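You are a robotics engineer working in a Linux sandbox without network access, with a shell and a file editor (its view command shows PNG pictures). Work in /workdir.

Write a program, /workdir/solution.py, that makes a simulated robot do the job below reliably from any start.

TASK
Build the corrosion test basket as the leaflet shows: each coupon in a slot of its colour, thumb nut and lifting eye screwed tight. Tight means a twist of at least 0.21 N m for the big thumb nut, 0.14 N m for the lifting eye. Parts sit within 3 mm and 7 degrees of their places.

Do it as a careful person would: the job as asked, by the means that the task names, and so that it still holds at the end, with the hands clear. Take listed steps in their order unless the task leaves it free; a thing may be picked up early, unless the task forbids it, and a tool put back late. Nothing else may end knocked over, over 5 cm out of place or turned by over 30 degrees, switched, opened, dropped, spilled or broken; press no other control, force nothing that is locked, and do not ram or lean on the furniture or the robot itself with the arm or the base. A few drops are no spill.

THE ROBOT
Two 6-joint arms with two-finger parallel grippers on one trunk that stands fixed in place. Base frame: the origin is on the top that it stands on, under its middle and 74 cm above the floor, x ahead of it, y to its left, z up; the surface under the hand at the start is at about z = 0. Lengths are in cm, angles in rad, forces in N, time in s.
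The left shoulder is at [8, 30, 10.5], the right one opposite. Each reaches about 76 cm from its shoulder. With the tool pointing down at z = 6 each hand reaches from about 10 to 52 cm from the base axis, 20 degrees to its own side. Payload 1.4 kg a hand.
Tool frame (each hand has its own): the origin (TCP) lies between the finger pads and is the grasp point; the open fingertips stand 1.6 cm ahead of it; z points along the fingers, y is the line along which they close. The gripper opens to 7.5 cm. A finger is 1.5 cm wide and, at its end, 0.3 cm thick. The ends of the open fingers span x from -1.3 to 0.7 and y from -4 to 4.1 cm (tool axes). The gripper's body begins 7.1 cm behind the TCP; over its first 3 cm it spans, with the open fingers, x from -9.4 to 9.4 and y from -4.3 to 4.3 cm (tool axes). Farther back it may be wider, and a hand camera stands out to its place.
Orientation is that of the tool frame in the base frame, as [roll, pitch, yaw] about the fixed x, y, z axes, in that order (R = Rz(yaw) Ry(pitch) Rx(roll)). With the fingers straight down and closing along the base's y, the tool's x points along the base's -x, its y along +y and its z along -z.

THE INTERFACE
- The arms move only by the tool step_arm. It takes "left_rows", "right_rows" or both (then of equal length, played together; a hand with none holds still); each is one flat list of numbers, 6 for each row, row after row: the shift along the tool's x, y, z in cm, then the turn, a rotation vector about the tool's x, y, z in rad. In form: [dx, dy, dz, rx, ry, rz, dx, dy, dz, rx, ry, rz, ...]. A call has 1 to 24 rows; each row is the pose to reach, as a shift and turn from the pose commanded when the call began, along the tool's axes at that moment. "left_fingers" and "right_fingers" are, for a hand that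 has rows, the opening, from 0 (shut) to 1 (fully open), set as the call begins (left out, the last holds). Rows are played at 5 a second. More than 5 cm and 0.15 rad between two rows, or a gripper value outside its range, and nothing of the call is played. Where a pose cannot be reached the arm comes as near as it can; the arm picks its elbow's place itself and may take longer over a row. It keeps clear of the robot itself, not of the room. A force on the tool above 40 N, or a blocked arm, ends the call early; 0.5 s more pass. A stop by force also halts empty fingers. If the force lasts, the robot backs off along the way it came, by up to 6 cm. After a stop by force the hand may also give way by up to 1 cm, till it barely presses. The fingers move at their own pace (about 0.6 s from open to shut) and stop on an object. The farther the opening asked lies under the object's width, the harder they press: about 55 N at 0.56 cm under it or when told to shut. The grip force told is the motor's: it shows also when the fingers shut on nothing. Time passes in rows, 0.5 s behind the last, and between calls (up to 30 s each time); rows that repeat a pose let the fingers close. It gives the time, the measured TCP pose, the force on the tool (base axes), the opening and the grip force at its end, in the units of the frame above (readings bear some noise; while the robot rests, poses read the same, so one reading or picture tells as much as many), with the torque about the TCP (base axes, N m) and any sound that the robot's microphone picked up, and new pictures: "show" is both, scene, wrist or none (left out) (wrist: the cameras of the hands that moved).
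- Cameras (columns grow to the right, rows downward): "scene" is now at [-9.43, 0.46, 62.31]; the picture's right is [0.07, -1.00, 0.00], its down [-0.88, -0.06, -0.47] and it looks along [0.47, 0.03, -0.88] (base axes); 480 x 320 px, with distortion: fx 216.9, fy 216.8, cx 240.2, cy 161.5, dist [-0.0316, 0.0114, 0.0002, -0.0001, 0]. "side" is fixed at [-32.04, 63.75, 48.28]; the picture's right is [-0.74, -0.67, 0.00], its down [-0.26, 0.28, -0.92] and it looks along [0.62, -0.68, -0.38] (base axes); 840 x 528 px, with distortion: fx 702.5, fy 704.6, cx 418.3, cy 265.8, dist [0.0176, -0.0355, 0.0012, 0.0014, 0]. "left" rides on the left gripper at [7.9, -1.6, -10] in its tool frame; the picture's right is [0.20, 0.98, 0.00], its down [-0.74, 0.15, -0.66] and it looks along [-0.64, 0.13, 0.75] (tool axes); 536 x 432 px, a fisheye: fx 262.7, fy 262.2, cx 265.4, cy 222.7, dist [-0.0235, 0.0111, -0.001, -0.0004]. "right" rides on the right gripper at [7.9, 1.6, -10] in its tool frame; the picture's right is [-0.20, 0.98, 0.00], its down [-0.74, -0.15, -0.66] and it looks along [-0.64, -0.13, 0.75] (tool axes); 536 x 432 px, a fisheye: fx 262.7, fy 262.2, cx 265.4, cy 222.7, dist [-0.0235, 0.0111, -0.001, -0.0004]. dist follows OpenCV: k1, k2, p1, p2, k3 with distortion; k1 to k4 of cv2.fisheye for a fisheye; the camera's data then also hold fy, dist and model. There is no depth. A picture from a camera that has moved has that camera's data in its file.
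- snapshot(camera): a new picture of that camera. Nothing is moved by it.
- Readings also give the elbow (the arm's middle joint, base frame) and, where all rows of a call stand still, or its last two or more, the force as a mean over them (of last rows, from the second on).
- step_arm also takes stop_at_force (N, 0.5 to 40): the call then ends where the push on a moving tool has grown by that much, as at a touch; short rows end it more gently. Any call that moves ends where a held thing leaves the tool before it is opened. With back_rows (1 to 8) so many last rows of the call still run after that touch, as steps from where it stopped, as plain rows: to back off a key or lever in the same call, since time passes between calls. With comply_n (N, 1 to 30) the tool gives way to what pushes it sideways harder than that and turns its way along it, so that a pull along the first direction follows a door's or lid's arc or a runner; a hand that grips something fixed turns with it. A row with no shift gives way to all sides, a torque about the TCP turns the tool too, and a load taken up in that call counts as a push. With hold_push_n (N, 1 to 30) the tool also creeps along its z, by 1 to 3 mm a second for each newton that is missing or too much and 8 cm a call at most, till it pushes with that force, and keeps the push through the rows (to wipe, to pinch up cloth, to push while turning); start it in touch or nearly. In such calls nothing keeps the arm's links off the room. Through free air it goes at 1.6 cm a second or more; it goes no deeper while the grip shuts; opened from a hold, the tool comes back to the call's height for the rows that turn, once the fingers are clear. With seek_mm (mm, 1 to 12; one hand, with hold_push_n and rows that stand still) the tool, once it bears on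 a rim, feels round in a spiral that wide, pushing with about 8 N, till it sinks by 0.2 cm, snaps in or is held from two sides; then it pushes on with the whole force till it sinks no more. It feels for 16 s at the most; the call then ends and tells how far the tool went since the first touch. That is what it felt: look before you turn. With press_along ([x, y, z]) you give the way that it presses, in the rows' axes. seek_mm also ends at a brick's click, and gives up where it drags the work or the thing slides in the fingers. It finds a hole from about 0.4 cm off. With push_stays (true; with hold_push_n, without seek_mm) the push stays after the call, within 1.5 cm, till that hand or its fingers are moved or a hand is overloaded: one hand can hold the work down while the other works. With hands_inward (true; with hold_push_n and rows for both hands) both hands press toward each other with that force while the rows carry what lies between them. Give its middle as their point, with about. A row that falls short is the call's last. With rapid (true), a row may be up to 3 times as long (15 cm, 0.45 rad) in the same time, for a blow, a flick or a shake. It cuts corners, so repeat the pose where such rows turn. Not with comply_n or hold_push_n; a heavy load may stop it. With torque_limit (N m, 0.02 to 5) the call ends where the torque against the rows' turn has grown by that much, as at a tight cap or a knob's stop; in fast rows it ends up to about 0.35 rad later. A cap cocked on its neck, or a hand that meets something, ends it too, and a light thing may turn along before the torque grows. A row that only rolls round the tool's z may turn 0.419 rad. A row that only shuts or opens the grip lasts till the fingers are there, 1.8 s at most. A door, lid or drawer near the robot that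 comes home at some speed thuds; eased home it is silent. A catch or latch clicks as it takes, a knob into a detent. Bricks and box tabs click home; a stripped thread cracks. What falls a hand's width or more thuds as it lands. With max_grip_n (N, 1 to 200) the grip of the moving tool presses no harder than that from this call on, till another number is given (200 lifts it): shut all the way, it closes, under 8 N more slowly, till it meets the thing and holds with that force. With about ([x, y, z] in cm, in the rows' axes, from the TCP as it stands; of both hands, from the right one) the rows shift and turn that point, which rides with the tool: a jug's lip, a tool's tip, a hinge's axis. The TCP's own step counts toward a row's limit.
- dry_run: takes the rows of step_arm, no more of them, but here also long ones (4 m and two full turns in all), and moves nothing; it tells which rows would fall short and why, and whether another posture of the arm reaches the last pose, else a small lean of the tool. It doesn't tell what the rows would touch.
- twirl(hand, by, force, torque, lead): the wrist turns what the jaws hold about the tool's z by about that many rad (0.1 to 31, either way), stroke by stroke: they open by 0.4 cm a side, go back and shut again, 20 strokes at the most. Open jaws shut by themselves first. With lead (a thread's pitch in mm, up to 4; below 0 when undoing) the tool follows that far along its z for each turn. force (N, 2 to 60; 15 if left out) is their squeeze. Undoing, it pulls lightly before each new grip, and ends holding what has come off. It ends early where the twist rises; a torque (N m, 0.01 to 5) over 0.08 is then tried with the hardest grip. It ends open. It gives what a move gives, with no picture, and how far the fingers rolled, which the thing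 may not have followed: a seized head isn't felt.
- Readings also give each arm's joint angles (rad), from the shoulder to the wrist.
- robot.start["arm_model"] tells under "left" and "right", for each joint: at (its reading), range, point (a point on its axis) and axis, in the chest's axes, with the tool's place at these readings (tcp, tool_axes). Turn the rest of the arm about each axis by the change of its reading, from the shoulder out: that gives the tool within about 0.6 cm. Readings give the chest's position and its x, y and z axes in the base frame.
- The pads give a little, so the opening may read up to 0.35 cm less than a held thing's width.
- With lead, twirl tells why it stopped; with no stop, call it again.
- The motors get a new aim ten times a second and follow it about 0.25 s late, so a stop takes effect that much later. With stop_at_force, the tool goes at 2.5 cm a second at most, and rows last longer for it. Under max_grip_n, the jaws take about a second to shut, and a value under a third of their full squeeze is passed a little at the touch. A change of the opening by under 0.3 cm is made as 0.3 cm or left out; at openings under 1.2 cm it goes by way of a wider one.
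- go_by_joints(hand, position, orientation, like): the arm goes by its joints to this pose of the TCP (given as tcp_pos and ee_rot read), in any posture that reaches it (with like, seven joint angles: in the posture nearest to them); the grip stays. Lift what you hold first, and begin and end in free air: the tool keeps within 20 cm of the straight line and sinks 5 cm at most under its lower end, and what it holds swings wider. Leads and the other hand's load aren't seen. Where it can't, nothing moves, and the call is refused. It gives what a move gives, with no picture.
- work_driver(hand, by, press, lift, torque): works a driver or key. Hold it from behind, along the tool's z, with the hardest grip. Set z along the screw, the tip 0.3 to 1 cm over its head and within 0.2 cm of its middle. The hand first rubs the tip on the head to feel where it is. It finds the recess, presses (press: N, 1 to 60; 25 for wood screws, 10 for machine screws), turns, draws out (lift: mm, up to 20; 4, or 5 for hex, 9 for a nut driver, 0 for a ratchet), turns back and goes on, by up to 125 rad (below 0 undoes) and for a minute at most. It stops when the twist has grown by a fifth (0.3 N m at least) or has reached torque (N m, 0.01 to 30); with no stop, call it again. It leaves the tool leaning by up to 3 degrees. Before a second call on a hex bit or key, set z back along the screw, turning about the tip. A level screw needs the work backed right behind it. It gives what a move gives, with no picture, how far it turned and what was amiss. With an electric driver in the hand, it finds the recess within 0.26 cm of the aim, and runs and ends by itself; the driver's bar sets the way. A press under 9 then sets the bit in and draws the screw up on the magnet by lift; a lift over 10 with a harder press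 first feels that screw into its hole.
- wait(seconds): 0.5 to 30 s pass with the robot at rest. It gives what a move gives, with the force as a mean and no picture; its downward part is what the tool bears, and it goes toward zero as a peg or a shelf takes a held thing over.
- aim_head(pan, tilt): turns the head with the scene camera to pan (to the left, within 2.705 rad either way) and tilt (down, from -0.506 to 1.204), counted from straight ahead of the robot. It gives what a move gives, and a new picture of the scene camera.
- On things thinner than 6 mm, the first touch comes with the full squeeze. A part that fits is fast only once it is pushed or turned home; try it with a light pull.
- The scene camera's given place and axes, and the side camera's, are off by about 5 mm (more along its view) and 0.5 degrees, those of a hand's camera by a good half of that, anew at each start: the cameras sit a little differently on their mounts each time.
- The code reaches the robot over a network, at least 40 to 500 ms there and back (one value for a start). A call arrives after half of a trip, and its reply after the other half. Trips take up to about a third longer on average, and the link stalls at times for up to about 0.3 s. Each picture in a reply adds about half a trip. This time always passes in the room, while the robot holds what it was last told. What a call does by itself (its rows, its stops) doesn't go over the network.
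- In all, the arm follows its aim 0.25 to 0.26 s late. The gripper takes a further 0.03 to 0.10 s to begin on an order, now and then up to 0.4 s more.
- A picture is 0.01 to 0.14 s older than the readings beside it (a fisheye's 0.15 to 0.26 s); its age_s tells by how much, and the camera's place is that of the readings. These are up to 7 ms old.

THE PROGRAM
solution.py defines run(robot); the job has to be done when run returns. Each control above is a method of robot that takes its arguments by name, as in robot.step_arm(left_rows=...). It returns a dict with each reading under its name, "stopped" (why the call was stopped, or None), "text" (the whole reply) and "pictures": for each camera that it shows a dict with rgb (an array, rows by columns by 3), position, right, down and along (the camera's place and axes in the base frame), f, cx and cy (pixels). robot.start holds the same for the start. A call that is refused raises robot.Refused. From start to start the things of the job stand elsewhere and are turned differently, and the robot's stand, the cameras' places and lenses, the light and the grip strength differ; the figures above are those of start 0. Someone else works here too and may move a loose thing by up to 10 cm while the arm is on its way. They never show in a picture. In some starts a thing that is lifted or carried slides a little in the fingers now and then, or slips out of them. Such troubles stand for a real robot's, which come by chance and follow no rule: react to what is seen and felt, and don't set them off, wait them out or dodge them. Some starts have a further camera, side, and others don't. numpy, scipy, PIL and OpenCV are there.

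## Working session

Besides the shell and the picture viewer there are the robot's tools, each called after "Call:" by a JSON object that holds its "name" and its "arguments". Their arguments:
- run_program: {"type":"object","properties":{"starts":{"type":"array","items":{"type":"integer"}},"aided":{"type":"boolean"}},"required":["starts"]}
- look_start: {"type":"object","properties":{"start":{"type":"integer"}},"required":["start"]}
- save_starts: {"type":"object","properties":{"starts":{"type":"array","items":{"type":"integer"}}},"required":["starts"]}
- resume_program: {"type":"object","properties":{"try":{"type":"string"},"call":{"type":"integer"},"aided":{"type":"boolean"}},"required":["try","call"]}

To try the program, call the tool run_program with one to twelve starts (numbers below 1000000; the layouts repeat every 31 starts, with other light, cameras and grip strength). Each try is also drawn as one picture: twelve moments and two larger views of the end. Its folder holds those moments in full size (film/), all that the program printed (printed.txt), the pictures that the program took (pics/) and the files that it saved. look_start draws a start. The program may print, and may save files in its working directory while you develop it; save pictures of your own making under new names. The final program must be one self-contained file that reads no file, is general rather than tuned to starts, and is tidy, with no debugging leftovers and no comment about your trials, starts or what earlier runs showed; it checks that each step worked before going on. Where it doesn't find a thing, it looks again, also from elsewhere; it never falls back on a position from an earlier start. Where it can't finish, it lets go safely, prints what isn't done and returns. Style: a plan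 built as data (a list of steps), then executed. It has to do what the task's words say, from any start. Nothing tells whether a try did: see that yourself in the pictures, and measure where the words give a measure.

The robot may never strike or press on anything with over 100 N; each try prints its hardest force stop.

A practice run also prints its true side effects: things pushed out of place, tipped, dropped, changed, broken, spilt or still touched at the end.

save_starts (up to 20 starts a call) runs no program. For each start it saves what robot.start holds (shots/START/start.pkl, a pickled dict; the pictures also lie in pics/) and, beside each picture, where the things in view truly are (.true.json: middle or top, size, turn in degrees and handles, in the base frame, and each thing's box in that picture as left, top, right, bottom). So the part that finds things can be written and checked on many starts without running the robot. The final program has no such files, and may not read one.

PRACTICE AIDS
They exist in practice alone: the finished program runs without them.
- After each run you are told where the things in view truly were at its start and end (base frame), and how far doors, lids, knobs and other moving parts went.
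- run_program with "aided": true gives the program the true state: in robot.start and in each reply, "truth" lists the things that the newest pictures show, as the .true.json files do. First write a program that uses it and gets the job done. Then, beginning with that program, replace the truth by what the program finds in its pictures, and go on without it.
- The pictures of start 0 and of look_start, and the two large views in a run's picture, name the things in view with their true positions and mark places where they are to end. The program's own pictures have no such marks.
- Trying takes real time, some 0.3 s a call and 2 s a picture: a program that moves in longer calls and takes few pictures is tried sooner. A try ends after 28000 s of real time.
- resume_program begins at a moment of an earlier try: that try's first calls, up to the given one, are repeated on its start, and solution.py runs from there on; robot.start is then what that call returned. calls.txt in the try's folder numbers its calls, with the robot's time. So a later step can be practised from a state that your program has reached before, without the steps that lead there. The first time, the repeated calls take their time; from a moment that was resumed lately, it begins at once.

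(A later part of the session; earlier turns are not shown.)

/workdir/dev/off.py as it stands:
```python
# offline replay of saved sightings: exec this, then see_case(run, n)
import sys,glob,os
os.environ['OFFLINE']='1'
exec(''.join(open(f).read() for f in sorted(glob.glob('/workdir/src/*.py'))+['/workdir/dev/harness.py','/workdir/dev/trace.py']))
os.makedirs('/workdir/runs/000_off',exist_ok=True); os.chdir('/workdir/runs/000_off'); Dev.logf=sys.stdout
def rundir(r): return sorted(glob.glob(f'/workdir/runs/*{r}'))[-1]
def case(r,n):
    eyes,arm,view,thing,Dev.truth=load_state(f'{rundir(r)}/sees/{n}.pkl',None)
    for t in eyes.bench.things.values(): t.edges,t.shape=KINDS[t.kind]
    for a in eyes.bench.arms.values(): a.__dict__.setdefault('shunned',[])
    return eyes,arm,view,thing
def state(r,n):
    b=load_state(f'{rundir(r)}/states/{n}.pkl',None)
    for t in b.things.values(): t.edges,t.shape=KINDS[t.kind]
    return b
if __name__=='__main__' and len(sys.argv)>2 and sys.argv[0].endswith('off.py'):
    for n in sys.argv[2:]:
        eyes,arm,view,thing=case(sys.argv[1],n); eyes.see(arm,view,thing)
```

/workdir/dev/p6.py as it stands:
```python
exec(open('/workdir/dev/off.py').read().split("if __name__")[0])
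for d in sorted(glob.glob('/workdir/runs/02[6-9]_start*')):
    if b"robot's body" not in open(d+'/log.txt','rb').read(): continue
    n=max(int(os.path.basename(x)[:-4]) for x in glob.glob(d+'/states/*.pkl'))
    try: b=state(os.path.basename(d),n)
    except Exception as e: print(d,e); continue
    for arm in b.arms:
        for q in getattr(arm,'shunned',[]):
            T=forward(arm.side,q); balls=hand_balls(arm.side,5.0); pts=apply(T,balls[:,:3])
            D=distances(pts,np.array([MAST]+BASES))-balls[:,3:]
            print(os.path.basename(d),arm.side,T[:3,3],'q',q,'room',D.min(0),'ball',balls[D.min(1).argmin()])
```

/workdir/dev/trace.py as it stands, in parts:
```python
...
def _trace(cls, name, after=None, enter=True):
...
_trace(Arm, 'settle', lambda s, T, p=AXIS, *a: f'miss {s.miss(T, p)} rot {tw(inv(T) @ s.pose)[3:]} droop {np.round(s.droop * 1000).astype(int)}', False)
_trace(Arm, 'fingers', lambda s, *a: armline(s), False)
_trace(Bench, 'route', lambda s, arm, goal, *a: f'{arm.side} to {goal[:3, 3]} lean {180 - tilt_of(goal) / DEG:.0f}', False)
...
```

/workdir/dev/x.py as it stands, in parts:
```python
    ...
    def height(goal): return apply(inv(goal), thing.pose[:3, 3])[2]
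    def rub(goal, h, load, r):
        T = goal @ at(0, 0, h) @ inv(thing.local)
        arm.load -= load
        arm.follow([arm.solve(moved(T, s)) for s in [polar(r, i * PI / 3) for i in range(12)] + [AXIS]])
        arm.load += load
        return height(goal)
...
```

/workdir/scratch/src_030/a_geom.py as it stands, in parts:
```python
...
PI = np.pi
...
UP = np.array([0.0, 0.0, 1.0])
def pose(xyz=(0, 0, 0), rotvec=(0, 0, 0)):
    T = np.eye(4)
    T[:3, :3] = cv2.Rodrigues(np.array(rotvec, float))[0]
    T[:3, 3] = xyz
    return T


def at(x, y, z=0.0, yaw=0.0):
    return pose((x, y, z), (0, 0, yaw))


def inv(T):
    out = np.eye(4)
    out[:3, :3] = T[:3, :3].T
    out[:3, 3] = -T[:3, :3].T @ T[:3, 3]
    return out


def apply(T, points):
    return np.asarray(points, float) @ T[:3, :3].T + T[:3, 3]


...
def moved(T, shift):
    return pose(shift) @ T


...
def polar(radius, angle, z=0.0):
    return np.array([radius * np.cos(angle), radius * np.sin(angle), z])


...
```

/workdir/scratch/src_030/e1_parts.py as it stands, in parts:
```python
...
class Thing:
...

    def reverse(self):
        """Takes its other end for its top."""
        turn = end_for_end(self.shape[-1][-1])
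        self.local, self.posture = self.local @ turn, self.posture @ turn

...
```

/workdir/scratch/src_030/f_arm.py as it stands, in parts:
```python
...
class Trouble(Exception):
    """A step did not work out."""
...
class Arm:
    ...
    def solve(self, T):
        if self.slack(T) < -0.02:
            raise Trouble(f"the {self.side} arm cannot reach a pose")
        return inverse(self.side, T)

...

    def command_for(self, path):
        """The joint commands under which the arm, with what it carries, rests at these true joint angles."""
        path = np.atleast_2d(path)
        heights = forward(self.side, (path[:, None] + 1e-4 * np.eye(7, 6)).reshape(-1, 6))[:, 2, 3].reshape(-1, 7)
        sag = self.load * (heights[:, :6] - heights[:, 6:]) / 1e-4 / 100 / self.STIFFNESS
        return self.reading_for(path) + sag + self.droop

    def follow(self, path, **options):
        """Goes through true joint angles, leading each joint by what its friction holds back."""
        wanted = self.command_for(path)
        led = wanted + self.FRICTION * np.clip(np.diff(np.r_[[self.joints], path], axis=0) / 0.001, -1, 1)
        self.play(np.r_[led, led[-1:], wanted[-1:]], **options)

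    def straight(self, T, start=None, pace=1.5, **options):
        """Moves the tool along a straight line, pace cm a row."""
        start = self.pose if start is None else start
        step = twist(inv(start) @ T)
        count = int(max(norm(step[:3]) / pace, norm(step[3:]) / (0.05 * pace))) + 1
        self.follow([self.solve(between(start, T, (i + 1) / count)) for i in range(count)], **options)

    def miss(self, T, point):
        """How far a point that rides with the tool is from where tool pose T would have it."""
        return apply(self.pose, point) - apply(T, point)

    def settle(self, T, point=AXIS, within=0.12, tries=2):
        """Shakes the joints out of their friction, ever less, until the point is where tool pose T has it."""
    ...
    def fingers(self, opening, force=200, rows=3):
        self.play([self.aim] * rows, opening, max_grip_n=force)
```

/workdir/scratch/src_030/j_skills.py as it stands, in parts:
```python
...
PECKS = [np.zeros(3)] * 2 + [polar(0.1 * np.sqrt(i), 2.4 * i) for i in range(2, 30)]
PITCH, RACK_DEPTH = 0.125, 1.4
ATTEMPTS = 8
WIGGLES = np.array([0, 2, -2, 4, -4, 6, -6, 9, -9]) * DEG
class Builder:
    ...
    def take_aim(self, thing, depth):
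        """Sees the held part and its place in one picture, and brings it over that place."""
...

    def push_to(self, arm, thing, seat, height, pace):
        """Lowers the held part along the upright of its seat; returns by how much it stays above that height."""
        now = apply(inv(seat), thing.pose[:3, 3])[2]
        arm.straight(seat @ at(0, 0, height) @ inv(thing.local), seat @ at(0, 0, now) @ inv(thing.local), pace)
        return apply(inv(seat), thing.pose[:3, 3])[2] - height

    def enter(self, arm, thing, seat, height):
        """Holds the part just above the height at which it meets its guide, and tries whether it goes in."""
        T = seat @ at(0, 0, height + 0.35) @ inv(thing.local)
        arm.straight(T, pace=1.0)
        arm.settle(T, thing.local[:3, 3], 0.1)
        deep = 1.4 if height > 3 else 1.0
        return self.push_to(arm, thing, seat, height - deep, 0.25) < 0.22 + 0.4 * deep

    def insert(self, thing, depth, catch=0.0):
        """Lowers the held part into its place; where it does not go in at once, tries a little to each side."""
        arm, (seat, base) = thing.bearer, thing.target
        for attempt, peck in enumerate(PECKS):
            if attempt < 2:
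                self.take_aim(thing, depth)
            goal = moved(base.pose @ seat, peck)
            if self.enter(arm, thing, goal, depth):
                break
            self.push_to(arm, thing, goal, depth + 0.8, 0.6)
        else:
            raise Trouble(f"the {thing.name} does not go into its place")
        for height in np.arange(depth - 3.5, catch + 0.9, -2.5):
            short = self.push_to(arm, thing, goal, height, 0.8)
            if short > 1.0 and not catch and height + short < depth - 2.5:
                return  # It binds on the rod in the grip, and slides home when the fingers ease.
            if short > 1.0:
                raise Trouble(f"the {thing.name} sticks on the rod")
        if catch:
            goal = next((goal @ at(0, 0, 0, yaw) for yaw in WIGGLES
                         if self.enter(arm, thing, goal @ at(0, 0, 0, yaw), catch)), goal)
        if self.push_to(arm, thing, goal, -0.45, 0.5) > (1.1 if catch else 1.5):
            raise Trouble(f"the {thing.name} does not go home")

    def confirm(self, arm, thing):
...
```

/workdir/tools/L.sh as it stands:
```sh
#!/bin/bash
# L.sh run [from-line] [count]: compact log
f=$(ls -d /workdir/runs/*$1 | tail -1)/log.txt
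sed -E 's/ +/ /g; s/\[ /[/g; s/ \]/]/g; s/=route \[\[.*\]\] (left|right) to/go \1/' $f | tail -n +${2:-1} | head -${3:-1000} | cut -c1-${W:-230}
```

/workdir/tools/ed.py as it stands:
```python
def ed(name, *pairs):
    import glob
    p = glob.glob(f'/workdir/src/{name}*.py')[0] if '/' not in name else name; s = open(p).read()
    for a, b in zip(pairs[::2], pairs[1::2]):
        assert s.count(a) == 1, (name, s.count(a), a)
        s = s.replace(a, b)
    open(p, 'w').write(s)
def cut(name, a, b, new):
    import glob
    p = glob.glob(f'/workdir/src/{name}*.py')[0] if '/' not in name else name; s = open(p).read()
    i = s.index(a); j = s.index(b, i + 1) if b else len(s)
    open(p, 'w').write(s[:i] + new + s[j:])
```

```bash
cd /workdir && PYTHONPATH=tools python3 - <<'E'
from ed import *
ed('f_', '''    def command_for(self, path):
        """The joint commands under which the arm, with what it carries, rests at these true joint angles."""''',
'''    def command_for(self, path, push=0.0):
        """The joint commands under which the arm, with its load and a downward push, rests at these true angles."""''',
'sag = self.load * (heights', 'sag = (self.load - push) * (heights',
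'''    def follow(self, path, **options):''', '''    def follow(self, path, push=0.0, **options):''',
'''        wanted = self.command_for(path)
        led''', '''        wanted = self.command_for(path, push)
        led''',
'''    def miss(self, T, point):''', '''    def rub(self, T):
        """Circles closely about a pose, pushing down lightly."""
        self.follow([self.solve(moved(T, polar(0.15 * (i < 12), i * PI / 3))) for i in range(13)], push=1.6)

    def miss(self, T, point):''')
cut('j_', '    def push_to(self', '        for height in np.arange(depth - 3.5', '''    def push_to(self, arm, thing, seat, height, pace):
        """Lowers the held part along the upright of its seat; returns by how much it stays above that height."""
        start, end = (seat @ at(0, 0, z) @ inv(thing.local) for z in (thing.height_over(seat), height))
        arm.straight(end, start, pace)
        return thing.height_over(seat) - height

    def enter(self, arm, thing, seat, height):
        """Holds the part just above the height at which it meets its guide, and tries whether it goes in.

        A hand that is held level gives way too easily to push the part down a chamfer, so it rubs it in."""
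        T = seat @ at(0, 0, height + 0.35) @ inv(thing.local)
        arm.straight(T, pace=1.0)
        arm.settle(T, thing.local[:3, 3], 0.1)
        deep, least = (1.4, 0.62) if height > 3 else (1.0, 0.38)
        if self.push_to(arm, thing, seat, height - deep, 0.25) > deep - least and T[2, 2] > -0.7:
            arm.rub(moved(T, -(deep + 0.35) * UP))
        return thing.height_over(seat) < height - least

    def insert(self, thing, depth, catch=0.0):
        """Lowers the held part into its place; where it does not go in at once, tries a little to each side.

        A part that meets the rim too early has slid down in the fingers. One that binds well down the rod
        slides home when they ease."""
        arm, (seat, base), slid = thing.bearer, thing.target, False
        for attempt, peck in enumerate(PECKS):
            if attempt < 2 or slid:
                self.take_aim(thing, depth)
            goal = moved(base.pose @ seat, peck)
            if self.enter(arm, thing, goal, depth):
                break
            early = thing.height_over(goal) - depth
            slid = 0.25 < early < 0.9
            if slid:
                thing.local = inv(arm.pose) @ moved(thing.pose, -early * UP)
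            self.push_to(arm, thing, goal, depth + 0.8, 0.6)
        else:
            raise Trouble(f"the {thing.name} does not go into its place")
''')
ed('j_', '''                return  # It binds on the rod in the grip, and slides home when the fingers ease.
''', '''                return
''', 'ATTEMPTS = 8', 'ATTEMPTS = 10')
ed('e1', '''    def reverse(self):''', '''    def height_over(self, seat):
        return apply(inv(seat), self.pose[:3, 3])[2]

    def reverse(self):''')
ed('dev/trace.py', "_trace(Arm, 'fingers'", "_trace(Builder, 'enter', lambda s, arm, t, seat, h: f'{t.name} at {t.height_over(seat) - h:.2f}', False)\n_trace(Arm, 'fingers'")
E
sed -i 's/02\[6-9\]_start/030_start/' dev/p6.py; python3 dev/p6.py;  W=200 tools/L.sh 030_start101 1 5000 | awk '/^\[30[5-9] /{f=1} f' | grep -v " fit[0-9]" | head -40
```

```text
030_start108 left [12.8  17.34  2.31] q [-1.67 -0.28  2.57  1.1   0.23 -1.63] room [ 6.57  7.46  8.22  3.07  2.79 34.92 31.78] ball [-1.6  -2.78 -0.1   0.3 ]
030_start108 left [13.04 17.34  2.26] q [-1.48 -0.29  2.52  1.13  0.1  -1.82] room [ 7.55  7.77  8.03  3.37  3.07 34.41 31.7 ] ball [-1.6  -2.78 -0.1   0.3 ]
[305 605.0] ..pick keeper grip(2.4 left w2.4 lean 20/20 to foot)
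[305 605.0] ...go right [8.27 -61.97 24.86] lean 28
[307 616.6] ...go left [41.84 6.37 5.29] lean 20
[310 625.5] ...=see True left keeper est [42.02 6.48 -0.25] yaw -41.3 tilt 0.4 TRUE [41.4, 5.4, 1.2] z0 0.0 yaw 77.0 tilt 0
[313 632.1] ...=settle None miss [-0.09 0.06 -0.03] rot [-0.13 0.07 -0.11] droop [-3 2 -2 -2 1 0]
[314 634.4] ...=fingers None tcp [41.72 6.33 2.56] lean 20 gap 2.29 F [-1.4 0.3 -0.2] lag [-2 2 2 -6 -1 -1]
[315 636.6] ! step_arm stopped in row 5 (left hand): the held thing left the tool; the commanded pose is now the measured one | stopped in row 5 (left hand): the held thing left the tool; the commande
[315 636.6] TROUBLE the left arm was stopped: stopped in row 5 (left hand): the held thing left the tool; the commanded pose is now the measured one
[315 636.6] recover <fit keeper>
[316 638.0] .=fingers None tcp [41.94 6.24 5.53] lean 20 gap 3.6 F [-0.9 0.1 -1.4] lag [-1 0 0 0 0 1]
[317 639.9] .look_at keeper [left]
[317 639.9] ..go left [37.73 9.29 15.3] lean 20
[319 643.4] ..=see True left keeper est [42.03 6.5 -0.16] yaw -161.3 tilt 0.5 TRUE [41.4, 5.3, 1.2] z0 0.0 yaw 77.0 tilt 0
[319 643.4] fit <fit keeper>
[319 643.4] .fetch <fit keeper>
[319 643.4] ..review
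[320 643.4] ..pick keeper grip(2.4 left w2.4 lean 20/20 to foot)
[320 643.4] ...go left [41.74 6.4 5.13] lean 19
[322 647.3] ...=see True left keeper est [41.9 6.45 -0.22] yaw -161.3 tilt 0.4 TRUE [41.4, 5.3, 1.2] z0 0.0 yaw 77.0 tilt 0
[323 649.9] ...=settle None miss [-0.13 -0.11 -0.03] rot [0.02 0.11 0.23] droop [0 0 0 0 0 0]
[324 651.7] ...=settle None miss [0.07 -0.06 0.15] rot [0.23 -0.39 -0.04] droop [0 0 0 0 0 0]
[325 654.1] ...=fingers None tcp [41.65 6.3 2.65] lean 20 gap 2.33 F [0.5 -0.5 1.1] lag [2 5 -3 6 -3 0]
[326 656.2] ..=pick None tcp [41.64 6.38 5.24] lean 20 gap 2.33 F [0.6 -1.3 -1.2] lag [-1 -14 -5 -1 0 1]
[326 656.2] .insert keeper 5.70 0.90
[326 656.2] ..take_aim keeper 5.70
[326 656.2] ...go left [41.27 25.83 19.27] lean 20
[328 660.7] ...=see True left keeper est [41.57 25.68 16.28] yaw 166.4 tilt 0.2 inhand [0.64 0.01 2.79] TRUE [41.5, 24.4, 17.7] z0 16.4 yaw 45.0 tilt 0
[328 660.7] ...=see True left foot est [37.87 19.36 -0.06] yaw -73.2 tilt 0.2 TRUE [37.5, 18.2, 7.4] z0 0.0 yaw -75.0 tilt 0
[332 669.1] ..=settle None miss [-0.07 -0.11 -0.12] rot [0.23 0.2 0.25] droop [1 -1 -5 4 -1 -1]
[333 671.5] ..=push_to -0.00 to 4.30 rel [0. -0.02 4.3 -0.09 -0.19 0.17] F [0.1 0.1 -1.3]
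[334 673.1] ..=push_to -0.08 to 2.20 rel [0. 0.04 2.12 0.02 -0.19 -0.1] F [1.1 -0.4 -0.2]
[335 674.4] ..=settle None miss [-0.03 0. 0.01] rot [0.01 0.19 -0.02] droop [1 -1 -5 4 -1 -1]
[336 676.6] ..=push_to 0.16 to -0.10 rel [0.02 -0.04 0.06 0.13 -0.2 0.09] F [0.5 0.7 0.2]
[337 678.0] ..=push_to 0.49 to -0.45 rel [0.03 -0.01 0.04 0.14 0.09 -0.03] F [-0.1 0.1 3.]
[337 678.0] .let_go keeper
[339 680.4] ..=fingers None tcp [37.44 19.42 11.94] lean 21 gap 3.31 F [0.5 -0.7 0.6] lag [2 -1 -4 3 -1 -1]
[341 682.2] ..=see True left foot est [37.72 19.35 -0.04] yaw -72.8 tilt 0.6 TRUE [37.5, 18.2, 7.4] z0 0.0 yaw -75.0 tilt 0
[341 682.2] .=see True left keeper est [37.82 19.35 9.06] yaw 167.2 tilt 0.6 local [0. 0. 9.1 -0. -0. -120.01] TRUE [37.6, 18.2, 10.4] z0 9.2 yaw 45.0 tilt 0
[341 682.2] STATE 341 15 fit washer
[341 682.2] fit <fit washer>
```

```bash
cd /workdir && ls && wc -l src/* && cat tools/build.sh && ls runs | tail -15
```

```text
dev
pics
runs
scratch
shots
solution.py
src
start0
tools
    79 src/a_geom.py
    83 src/b_kin.py
   162 src/c_vision.py
    65 src/d_fit.py
   281 src/e1_parts.py
   126 src/e2_survey.py
    76 src/e3_fallen.py
   205 src/f_arm.py
   183 src/g_bench.py
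   330 src/h_plan.py
   213 src/i_sight.py
   420 src/j_skills.py
    45 src/k_job.py
  2268 total
#!/bin/bash
# build.sh [dev files...]
cd /workdir; cat src/*.py > solution.py
if [ $# -gt 0 ]; then cat dev/harness.py "$@" >> solution.py; fi
python3 -c "import ast;ast.parse(open('/workdir/solution.py').read())"
029_start80
029_start91
030_start101
030_start102
030_start107
030_start108
030_start109
030_start110
030_start111
030_start112
030_start113
030_start114
030_start94
030_start96
031_start112
```

```bash
cd /workdir && cat src/a_geom.py src/b_kin.py src/c_vision.py src/d_fit.py
```

```text
import cv2
import numpy as np
from scipy.spatial import ConvexHull
from scipy.spatial.transform import Rotation

# ---------------------------------------------------------------- geometry
# Lengths are in cm, angles in rad; a pose is a 4 x 4 matrix.

PI = np.pi
DEG = PI / 180
UP = np.array([0.0, 0.0, 1.0])


def pose(xyz=(0, 0, 0), rotvec=(0, 0, 0)):
    T = np.eye(4)
    T[:3, :3] = cv2.Rodrigues(np.array(rotvec, float))[0]
    T[:3, 3] = xyz
    return T


def at(x, y, z=0.0, yaw=0.0):
    return pose((x, y, z), (0, 0, yaw))


def inv(T):
    out = np.eye(4)
    out[:3, :3] = T[:3, :3].T
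    out[:3, 3] = -T[:3, :3].T @ T[:3, 3]
    return out


def apply(T, points):
    return np.asarray(points, float) @ T[:3, :3].T + T[:3, 3]


def twist(T):
    """Shift and rotation vector of a pose; the inverse of pose()."""
    return np.r_[T[:3, 3], Rotation.from_matrix(T[:3, :3]).as_rotvec()]


def moved(T, shift):
    return pose(shift) @ T


def between(A, B, share):
    step = twist(inv(A) @ B) * share
    return A @ pose(step[:3], step[3:])


def yaw_of(T):
    return np.arctan2(T[1, 0], T[0, 0])


def tilt_of(T):
    return np.arccos(np.clip(T[2, 2], -1, 1))


def wrap(angle, period=2 * PI):
    return (angle + period / 2) % period - period / 2


def polar(radius, angle, z=0.0):
    return np.array([radius * np.cos(angle), radius * np.sin(angle), z])


def norm(v):
    return float(np.linalg.norm(v))


def end_for_end(height):
    """The turn that swaps the ends of something upright."""
    return pose(height * UP, (0, PI, 0))


def tool(xyz, yaw, lean=0.0):
    """Tool pose with its camera looking toward yaw and its fingers leaning that way from straight down."""
    return at(*xyz, yaw) @ pose(rotvec=(0, PI - lean, 0))


# ---------------------------------------------------------------- the arms' build
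# Joint angles here: turn, shoulder, elbow, wrist pitch, wrist swing, roll.

SHOULDERS = {"left": np.array([6.0, 30.0, 10.5]), "right": np.array([6.0, -30.0, 10.5])}
UPPER_ARM, FOREARM, FOREARM_BEND, WRIST = 26.4, np.hypot(24.5, 6.0), np.arctan2(6.0, 24.5), 7.4
WRIST_TO_TCP = np.array([4.4, 0.0, 16.63])
POINT_DOWN = np.diag([-1.0, 1.0, -1.0])
JOINT_LOW = np.array([-2.4, -1.0, 0.5, -1.536, -1.45, -2.059])
JOINT_HIGH = np.array([2.4, 2.0, 3.0, 1.536, 1.45, 2.059])
JOINT_LEVERS = np.array([45, 45, 40, 25, 20, 14])


def forward(side, q):
    """Tool pose of joint angles q, or a stack of poses of a stack of angles."""
    turn, shoulder, elbow, wrist, swing, roll = np.asarray(q, float).T
    pitch = shoulder + elbow + wrist - PI
    fore = shoulder + elbow - FOREARM_BEND
    out = 2 + UPPER_ARM * np.sin(shoulder) + FOREARM * np.sin(fore) - WRIST * np.sin(pitch)
    up = UPPER_ARM * np.cos(shoulder) + FOREARM * np.cos(fore) - WRIST * np.cos(pitch)
    R = Rotation.from_euler("ZYX", np.stack([turn, pitch, swing], -1)).as_matrix()
    R = R @ Rotation.from_rotvec(roll[..., None] * UP).as_matrix() @ POINT_DOWN
    T = np.zeros(R.shape[:-2] + (4, 4))
    T[..., :3, :3], T[..., 3, 3] = R, 1
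    T[..., :3, 3] = SHOULDERS[side] + np.stack([out * np.cos(turn), out * np.sin(turn), up], -1) + R @ WRIST_TO_TCP
    return T


def inverse(side, T):
    """Joint angles of a tool pose or a stack of them, limits aside. Beyond its length the arm is stretched out."""
    x, y, z = np.moveaxis(T[..., :3, 3] - T[..., :3, :3] @ WRIST_TO_TCP - SHOULDERS[side], -1, 0)
    turn = np.arctan2(y, x)
    M, c, s = T[..., :3, :3] @ POINT_DOWN, np.cos(turn)[..., None], np.sin(turn)[..., None]
    ahead, aside = c * M[..., 0, :] + s * M[..., 1, :], c * M[..., 1, :] - s * M[..., 0, :]
    pitch, roll = np.arctan2(ahead[..., 2], M[..., 2, 2]), np.arctan2(aside[..., 0], aside[..., 1])
    swing = np.arcsin(np.clip(-aside[..., 2], -1, 1))
    out, up = np.hypot(x, y) - 2 + WRIST * np.sin(pitch), z + WRIST * np.cos(pitch)
    span = np.hypot(out, up)
    corner = lambda a, b, opposite: np.arccos(np.clip((a * a + b * b - opposite ** 2) / (2 * a * b), -1, 1))
    shoulder = np.arctan2(out, up) - corner(UPPER_ARM, span, FOREARM)
    elbow = PI + FOREARM_BEND - corner(UPPER_ARM, FOREARM, span)
    return np.stack([turn, shoulder, elbow, PI + pitch - shoulder - elbow, swing, roll], -1)


def heading(side, place):
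    """The direction from a shoulder to a place."""
    return np.arctan2(place[1] - SHOULDERS[side][1], place[0] - SHOULDERS[side][0])


def gravity_torques(q):
    """Rough weight moments (N m) about the shoulder, the elbow and the wrist."""
    upper = UPPER_ARM * np.sin(q[..., 1])
    fore = FOREARM * np.sin(q[..., 1] + q[..., 2] - FOREARM_BEND)
    hand = 10 * np.sin(q[..., 1] + q[..., 2] + q[..., 3])
    return 0.098 * np.stack([3.2 * upper + 1.95 * fore + hand, 1.95 * fore + hand, hand], -1)


# One finger, with y counted from its pad: the outline that its camera sees, its convex pieces, and balls that fill it.
FINGER_OUTLINE = np.array([[0.647, 2.097, -4.467], [0.648, 0.753, -1.238], [0.654, 0.271, 1.449],
                           [0.616, 0.02, 1.51], [-0.588, -0.033, 1.341], [-4.179, 0.164, -2.624]])
FINGER_KNEE = [(0.68, 0.05, -1.3), (0.68, 0.78, -1.3), (-3.1, 0.05, -1.3), (-3.1, 0.6, -1.3)]
FINGER_PIECES = [FINGER_KNEE + [(0.68, 0, 1.55), (-0.5, 0, 1.55), (0.68, 0.28, 1.55), (-0.5, 0.28, 1.55)],
                 FINGER_KNEE + [(0.9, 0.3, -7.2), (0.8, 2.9, -6), (0.9, 2.8, -7.2), (-9, 0.3, -6), (-9, 1.5, -6)]]
FINGER_BALLS = np.array(
    [(0.5, 0.14, 1.42, 0.18), (-0.3, 0.14, 1.42, 0.18), (0.4, 0.22, 0.7, 0.26), (-0.9, 0.22, 0.7, 0.24)]
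    + [(x, 0.28, -0.1, 0.3) for x in (0.4, -0.6, -1.6)] + [(x, 0.38, -1.2, 0.4) for x in (0.3, -0.6, -1.6, -2.6)]
    + [(x, 0.6, -2.3, 0.6) for x in (0.1, -1.1, -2.3, -3.4)] + [(x, 0.9, -3.7, 0.85) for x in (-0.1, -1.7, -3.3, -4.8)]
    + [(x, 1.35, -5.6, 1.3) for x in (-0.5, -2.5, -4.5)] + [(x, 0.9, -5.5, 0.9) for x in (-6.4, -8, -9.6)])
# The rail, the motors, the camera's stalk and the camera of the right hand.
BODY_BALLS = np.array(
    [(x, y, -8.3, 1.25) for x in (-0.4, -2.6, -5.4, -8.2) for y in (-3.8, -1.9, 0, 1.9, 3.8)]
    + [(-4.4, 0, z, 3.3) for z in (-11.5, -14.5, -17.5)] + [(-4.4, 0, -22, 4.5)]
    + [(x, 0.6 + 0.12 * x, -12.4 + 0.12 * x, 0.7) for x in (-0.5, 1, 2.5, 4, 5.5)] + [(8.6, 1.75, -10.9, 1.9)])


def finger_balls(gap):
    finger = FINGER_BALLS + [0, gap / 2, 0, 0]
    return np.r_[finger, finger * [1, -1, 1, 1]]


def hand_balls(side, gap):
    return np.r_[finger_balls(gap), BODY_BALLS * [1, 1 if side == "right" else -1, 1, 1]]


# ---------------------------------------------------------------- pictures

GREY, RED, BLUE = (1 / 3, 1 / 3, 1 / 3), (1, 0, 0), (0, 0, 1)


class View:
    """A picture with its lens and the camera's pose in the base frame."""

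    def __init__(self, picture):
        self.rgb = np.asarray(picture["rgb"], np.float32)
        self.focal = np.array([picture["f"], picture.get("fy", picture["f"])])
        self.centre = np.array([picture["cx"], picture["cy"]])
        self.fisheye = picture.get("model") == "fisheye"
        self.k = np.array(picture.get("dist", [0] * 5), float)
        self.pose = np.eye(4)
        axes = np.stack([picture[name] for name in ("right", "down", "along")], 1)
        self.pose[:3, :3] = Rotation.from_matrix(axes).as_matrix()
        self.pose[:3, 3] = picture["position"]

    def pixels(self, points):
        """Pixels of points given in the camera's axes."""
        xy, z, k = points[..., :2], points[..., 2], self.k
        r = np.maximum(np.linalg.norm(xy, axis=-1), 1e-9)
        if self.fisheye:
            a = np.arctan2(r, z)
            a2 = a * a
            bent = a * (1 + a2 * (k[0] + a2 * (k[1] + a2 * (k[2] + a2 * k[3]))))
        else:
            a = np.minimum(r / np.maximum(z, 1e-3), 3)
            bent = a * (1 + a * a * (k[0] + a * a * k[1]))
        return xy * (bent / r)[..., None] * self.focal + self.centre

    def project(self, points):
        return self.pixels(apply(inv(self.pose), points))

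    def inside(self, uv, border=3):
        rows, cols = self.rgb.shape[:2]
        ok = (uv[..., 0] > border) & (uv[..., 0] < cols - 1 - border)
        ok &= (uv[..., 1] > border) & (uv[..., 1] < rows - 1 - border)
        if self.fisheye:
            ok &= np.linalg.norm(uv - self.centre, axis=-1) < 1.02 * self.focal[0] - border
        return ok

    def sample(self, uv):
        uv = uv.astype(np.float32)
        flat = uv if uv.ndim == 3 else uv[None]
        got = cv2.remap(self.rgb, flat[..., 0], flat[..., 1], cv2.INTER_CUBIC, borderMode=cv2.BORDER_REPLICATE)
        return got if uv.ndim == 3 else got[0]


# An edge is a row: its point, its direction (the shape lies to the left, as the camera sees it),
# the colour mix in which the shape is the brighter side, and 1 where either side may be brighter.

def edge_rows(points, directions, mix):
    either = mix is None
    return np.c_[points, directions, np.tile([*(GREY if either else mix), either], (len(points), 1))]


def dark(mix):
    return tuple(-m for m in mix)


def ring(centre, radius, mix=None, count=24, span=(0, 2 * PI)):
    a = span[0] + (np.arange(count) + 0.5) / count * (span[1] - span[0])
    c, s, o = np.cos(a), np.sin(a), np.zeros(count)
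    return edge_rows(np.asarray(centre) + radius * np.c_[c, s, o], np.c_[-s, c, o], mix)


def line(a, b, mix=None, count=6, trim=0.12):
    a, b = np.asarray(a, float), np.asarray(b, float)
    length = norm(b - a)
    along = np.linspace(trim, length - trim, count) if count > 1 else np.array([length / 2])
    way = (b - a) / length
    return edge_rows(a + along[:, None] * way, np.tile(way, (count, 1)), mix)


def flanks(eye, centre, radius, low, high, mix=None, count=8):
    """The two outlines of an upright cylinder seen from eye."""
    to_eye = eye[:2] - centre[:2]
    if norm(to_eye) < 1.3 * radius:
        return np.zeros((0, 10))
    facing, half = np.arctan2(to_eye[1], to_eye[0]), np.arccos(radius / norm(to_eye))
    right, left = (np.r_[centre[:2], 0] + polar(radius, facing + s * half) for s in (1, -1))
    return np.r_[line(right + low * UP, right + high * UP, mix, count),
                 line(left + high * UP, left + low * UP, mix, count)]


def near_arc(eye, centre, radius, mix=None, count=16, share=0.9, far=False):
    """The part of a level circle that faces the eye (or faces away)."""
    to_eye = eye[:2] - np.asarray(centre)[:2]
    if norm(to_eye) < 1.15 * radius:
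        return ring(centre, radius, mix, count) if far else np.zeros((0, 10))
    facing, half = np.arctan2(to_eye[1], to_eye[0]), np.arccos(radius / norm(to_eye))
    if far:
        facing, half = facing + PI, PI - half
    return ring(centre, radius, mix, count, (facing - share * half, facing + share * half))


def placed(T, edges):
    out = edges.copy()
    out[:, :3] = apply(T, edges[:, :3])
    out[:, 3:6] = edges[:, 3:6] @ T[:3, :3].T
    return out


# A solid is convex: rows (normal, offset) of the planes that bound it.

def prism(radius, low, high, x=0.0, y=0.0, sides=16):
    normals = np.array([polar(1, 2 * PI * i / sides) for i in range(sides)])
    return np.r_[np.c_[normals, normals @ [x, y, 0] + radius], [[0, 0, 1, high], [0, 0, -1, -low]]]


def block(low, high):
    return np.r_[np.c_[np.eye(3), high], np.c_[-np.eye(3), -np.asarray(low, float)]]


def solid_at(T, solid):
    normals = solid[:, :3] @ T[:3, :3].T
    return np.c_[normals, solid[:, 3] + normals @ T[:3, 3]]


def hidden(eye, points, solids, margin):
    """Which points lie behind one of the solids, each grown by margin."""
    rays, out = points - eye, np.zeros(len(points), bool)
    for solid in solids:
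        slope = rays @ solid[:, :3].T
        slope[np.abs(slope) < 1e-9] = 1e-9
        hit = (solid[:, 3] + margin - solid[:, :3] @ eye) / slope
        enter = np.where(slope < 0, hit, 0).max(1)
        leave = np.where(slope > 0, hit, 1).min(1)
        out |= np.maximum(enter, 0) < np.minimum(leave, 1)
    return out


GLOW = 0.13  # pixels by which the bright side of an edge spreads
SLOPE_KERNEL = np.array([[-0.03, -0.14, -0.33, -0.30, 0, 0.30, 0.33, 0.14, 0.03]], np.float32)


def find_edges(view, edges, reach):
    """Looks across each edge (in camera axes) for a step in the picture.

    Returns the edge's pixel, its outward normal, the step's offset along that normal, and the step's height."""
    uv = view.pixels(edges[:, :3])
    along = view.pixels(edges[:, :3] + 0.01 * edges[:, 3:6]) - uv
    along /= np.maximum(np.linalg.norm(along, axis=1, keepdims=True), 1e-9)
    normal = np.c_[-along[:, 1], along[:, 0]]
    offsets = np.arange(-np.ceil(reach) - 2.5, np.ceil(reach) + 2.6, 0.5)
    across = uv[:, None] + offsets[:, None] * normal[:, None]
    colours = sum(view.sample(across + side * along[:, None]) for side in (-0.8, 0, 0.8)) / 3
    slopes = -cv2.filter2D(colours, -1, SLOPE_KERNEL, borderType=cv2.BORDER_REPLICATE)
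    height = np.where(edges[:, 9:] > 0, np.sqrt((slopes ** 2).mean(2)), np.einsum("nkc,nc->nk", slopes, edges[:, 6:9]))
    left, middle, right = height[:, :-2], height[:, 1:-1], height[:, 2:]
    offsets = offsets[1:-1]
    merit = np.where((middle >= left) & (middle > right) & (np.abs(offsets) <= reach), np.maximum(middle, 0), 0)
    merit = np.sqrt(merit) * np.exp(-0.5 * (offsets / reach) ** 2)
    rows, best = np.arange(len(uv)), merit.argmax(1)
    a, b, c = left[rows, best], middle[rows, best], right[rows, best]
    offset = offsets[best] + 0.25 * np.clip((c - a) / np.maximum(2 * b - a - c, 1e-6), -1, 1)
    offset -= GLOW * np.sign(slopes[rows, best + 1].sum(1))
    return uv, normal, offset, np.where((merit[rows, best] > 0) & view.inside(uv), b, 0)


def visible_edges(view, model, T, screens):
    """The model's edges at pose T that no screen (a solid in the base frame) hides, in the model's own axes."""
    edges = model(apply(inv(T), view.pose[:3, 3]))
    points = apply(T, edges[:, :3])
    return edges[view.inside(view.project(points)) & ~hidden(view.pose[:3, 3], points, screens, 0.12)]


def search(view, model, guesses, span, step, screens=(), plane=np.eye(3)[:2]):
    """Slides the model from each guess over a grid in the plane of two axes. Returns the pose where most edges match."""
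    smooth = cv2.GaussianBlur(view.rgb, (0, 0), 1.3)
    slope_u, slope_v = (cv2.Sobel(smooth, -1, *order, scale=1 / 8) for order in ((1, 0), (0, 1)))
    grid = np.arange(-round(span / step), round(span / step) + 1) * step
    shifts = np.array([(x, y) for x in grid for y in grid if np.hypot(x, y) <= span + step / 2]) @ plane
    to_camera, best = inv(view.pose), (guesses[0], 0.0)
    for guess in guesses:
        edges = placed(to_camera @ guess, visible_edges(view, model, guess, screens))
        if len(edges) < 8:
            continue
        points = edges[:, :3] + (shifts @ to_camera[:3, :3].T)[:, None]
        uv = view.pixels(points)
        along = view.pixels(edges[:, :3] + 0.01 * edges[:, 3:6]) - view.pixels(edges[:, :3])
        along /= np.maximum(np.linalg.norm(along, axis=1, keepdims=True), 1e-9)
        u, v = uv[..., 0].astype(np.float32), uv[..., 1].astype(np.float32)
        du, dv = cv2.remap(slope_u, u, v, cv2.INTER_LINEAR), cv2.remap(slope_v, u, v, cv2.INTER_LINEAR)
        inward = du * along[:, 1:] - dv * along[:, :1]
        askew = np.sqrt(((du * along[:, :1] + dv * along[:, 1:]) ** 2).mean(2))
        height = np.where(edges[:, 9] > 0, np.sqrt((inward ** 2).mean(2)), (inward * edges[:, 6:9]).sum(2))
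        score = (height / (np.abs(height) + 2 * askew + 3) * view.inside(uv)).sum(1)
        if score.max() > best[1]:
            best = moved(guess, shifts[score.argmax()]), score.max()
    return best[0]


class Fit:
    """A model's pose after fitting, how well the picture fixes it, and the share of its edges that were found."""

    def __init__(self, T, information, share, count):
        self.pose, self.information, self.share, self.count = T, information, share, count


def fit(view, model, guess, spread, screens=(), reaches=(4, 3, 2, 1.5, 1.5), least_step=5.0, prior=None):
    """Moves the model onto the picture's edges; spread is how far it may lie off the prior, in its own axes."""
    T, to_camera = guess, inv(view.pose)
    prior = guess if prior is None else prior
    stiffness = np.diag(1 / np.square(spread))
    for reach in reaches:
        edges = visible_edges(view, model, T, screens)
        if len(edges) < 6:
            return Fit(T, np.zeros((6, 6)), 0.0, 0)
        uv, normal, offset, height = find_edges(view, placed(to_camera @ T, edges), reach)
        nudged = [apply(to_camera @ T @ pose(d[:3], d[3:]), edges[:, :3]) for d in np.eye(6) * 1e-4]
        J = np.stack([((view.pixels(p) - uv) * normal).sum(1) for p in nudged], 1) / 1e-4
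        trust = np.where(height > least_step, height / (height + 3 * least_step), 0) / 0.35 ** 2
        pull = stiffness @ twist(inv(T) @ prior)
        d, scale = np.zeros(6), reach / 2
        for _ in range(5):
            weight = trust / (1 + ((offset - J @ d) / scale) ** 2) ** 2
            information = J.T @ (weight[:, None] * J)
            d = np.linalg.solve(information + stiffness, J.T @ (weight * offset) + pull)
            scale = max(0.85 * scale, reach / 3)
        T = T @ pose(d[:3], d[3:])
    found = (trust > 0) & (np.abs(offset - J @ d) < 0.6)
    return Fit(T, information, float(found.mean()), int(found.sum()))
```

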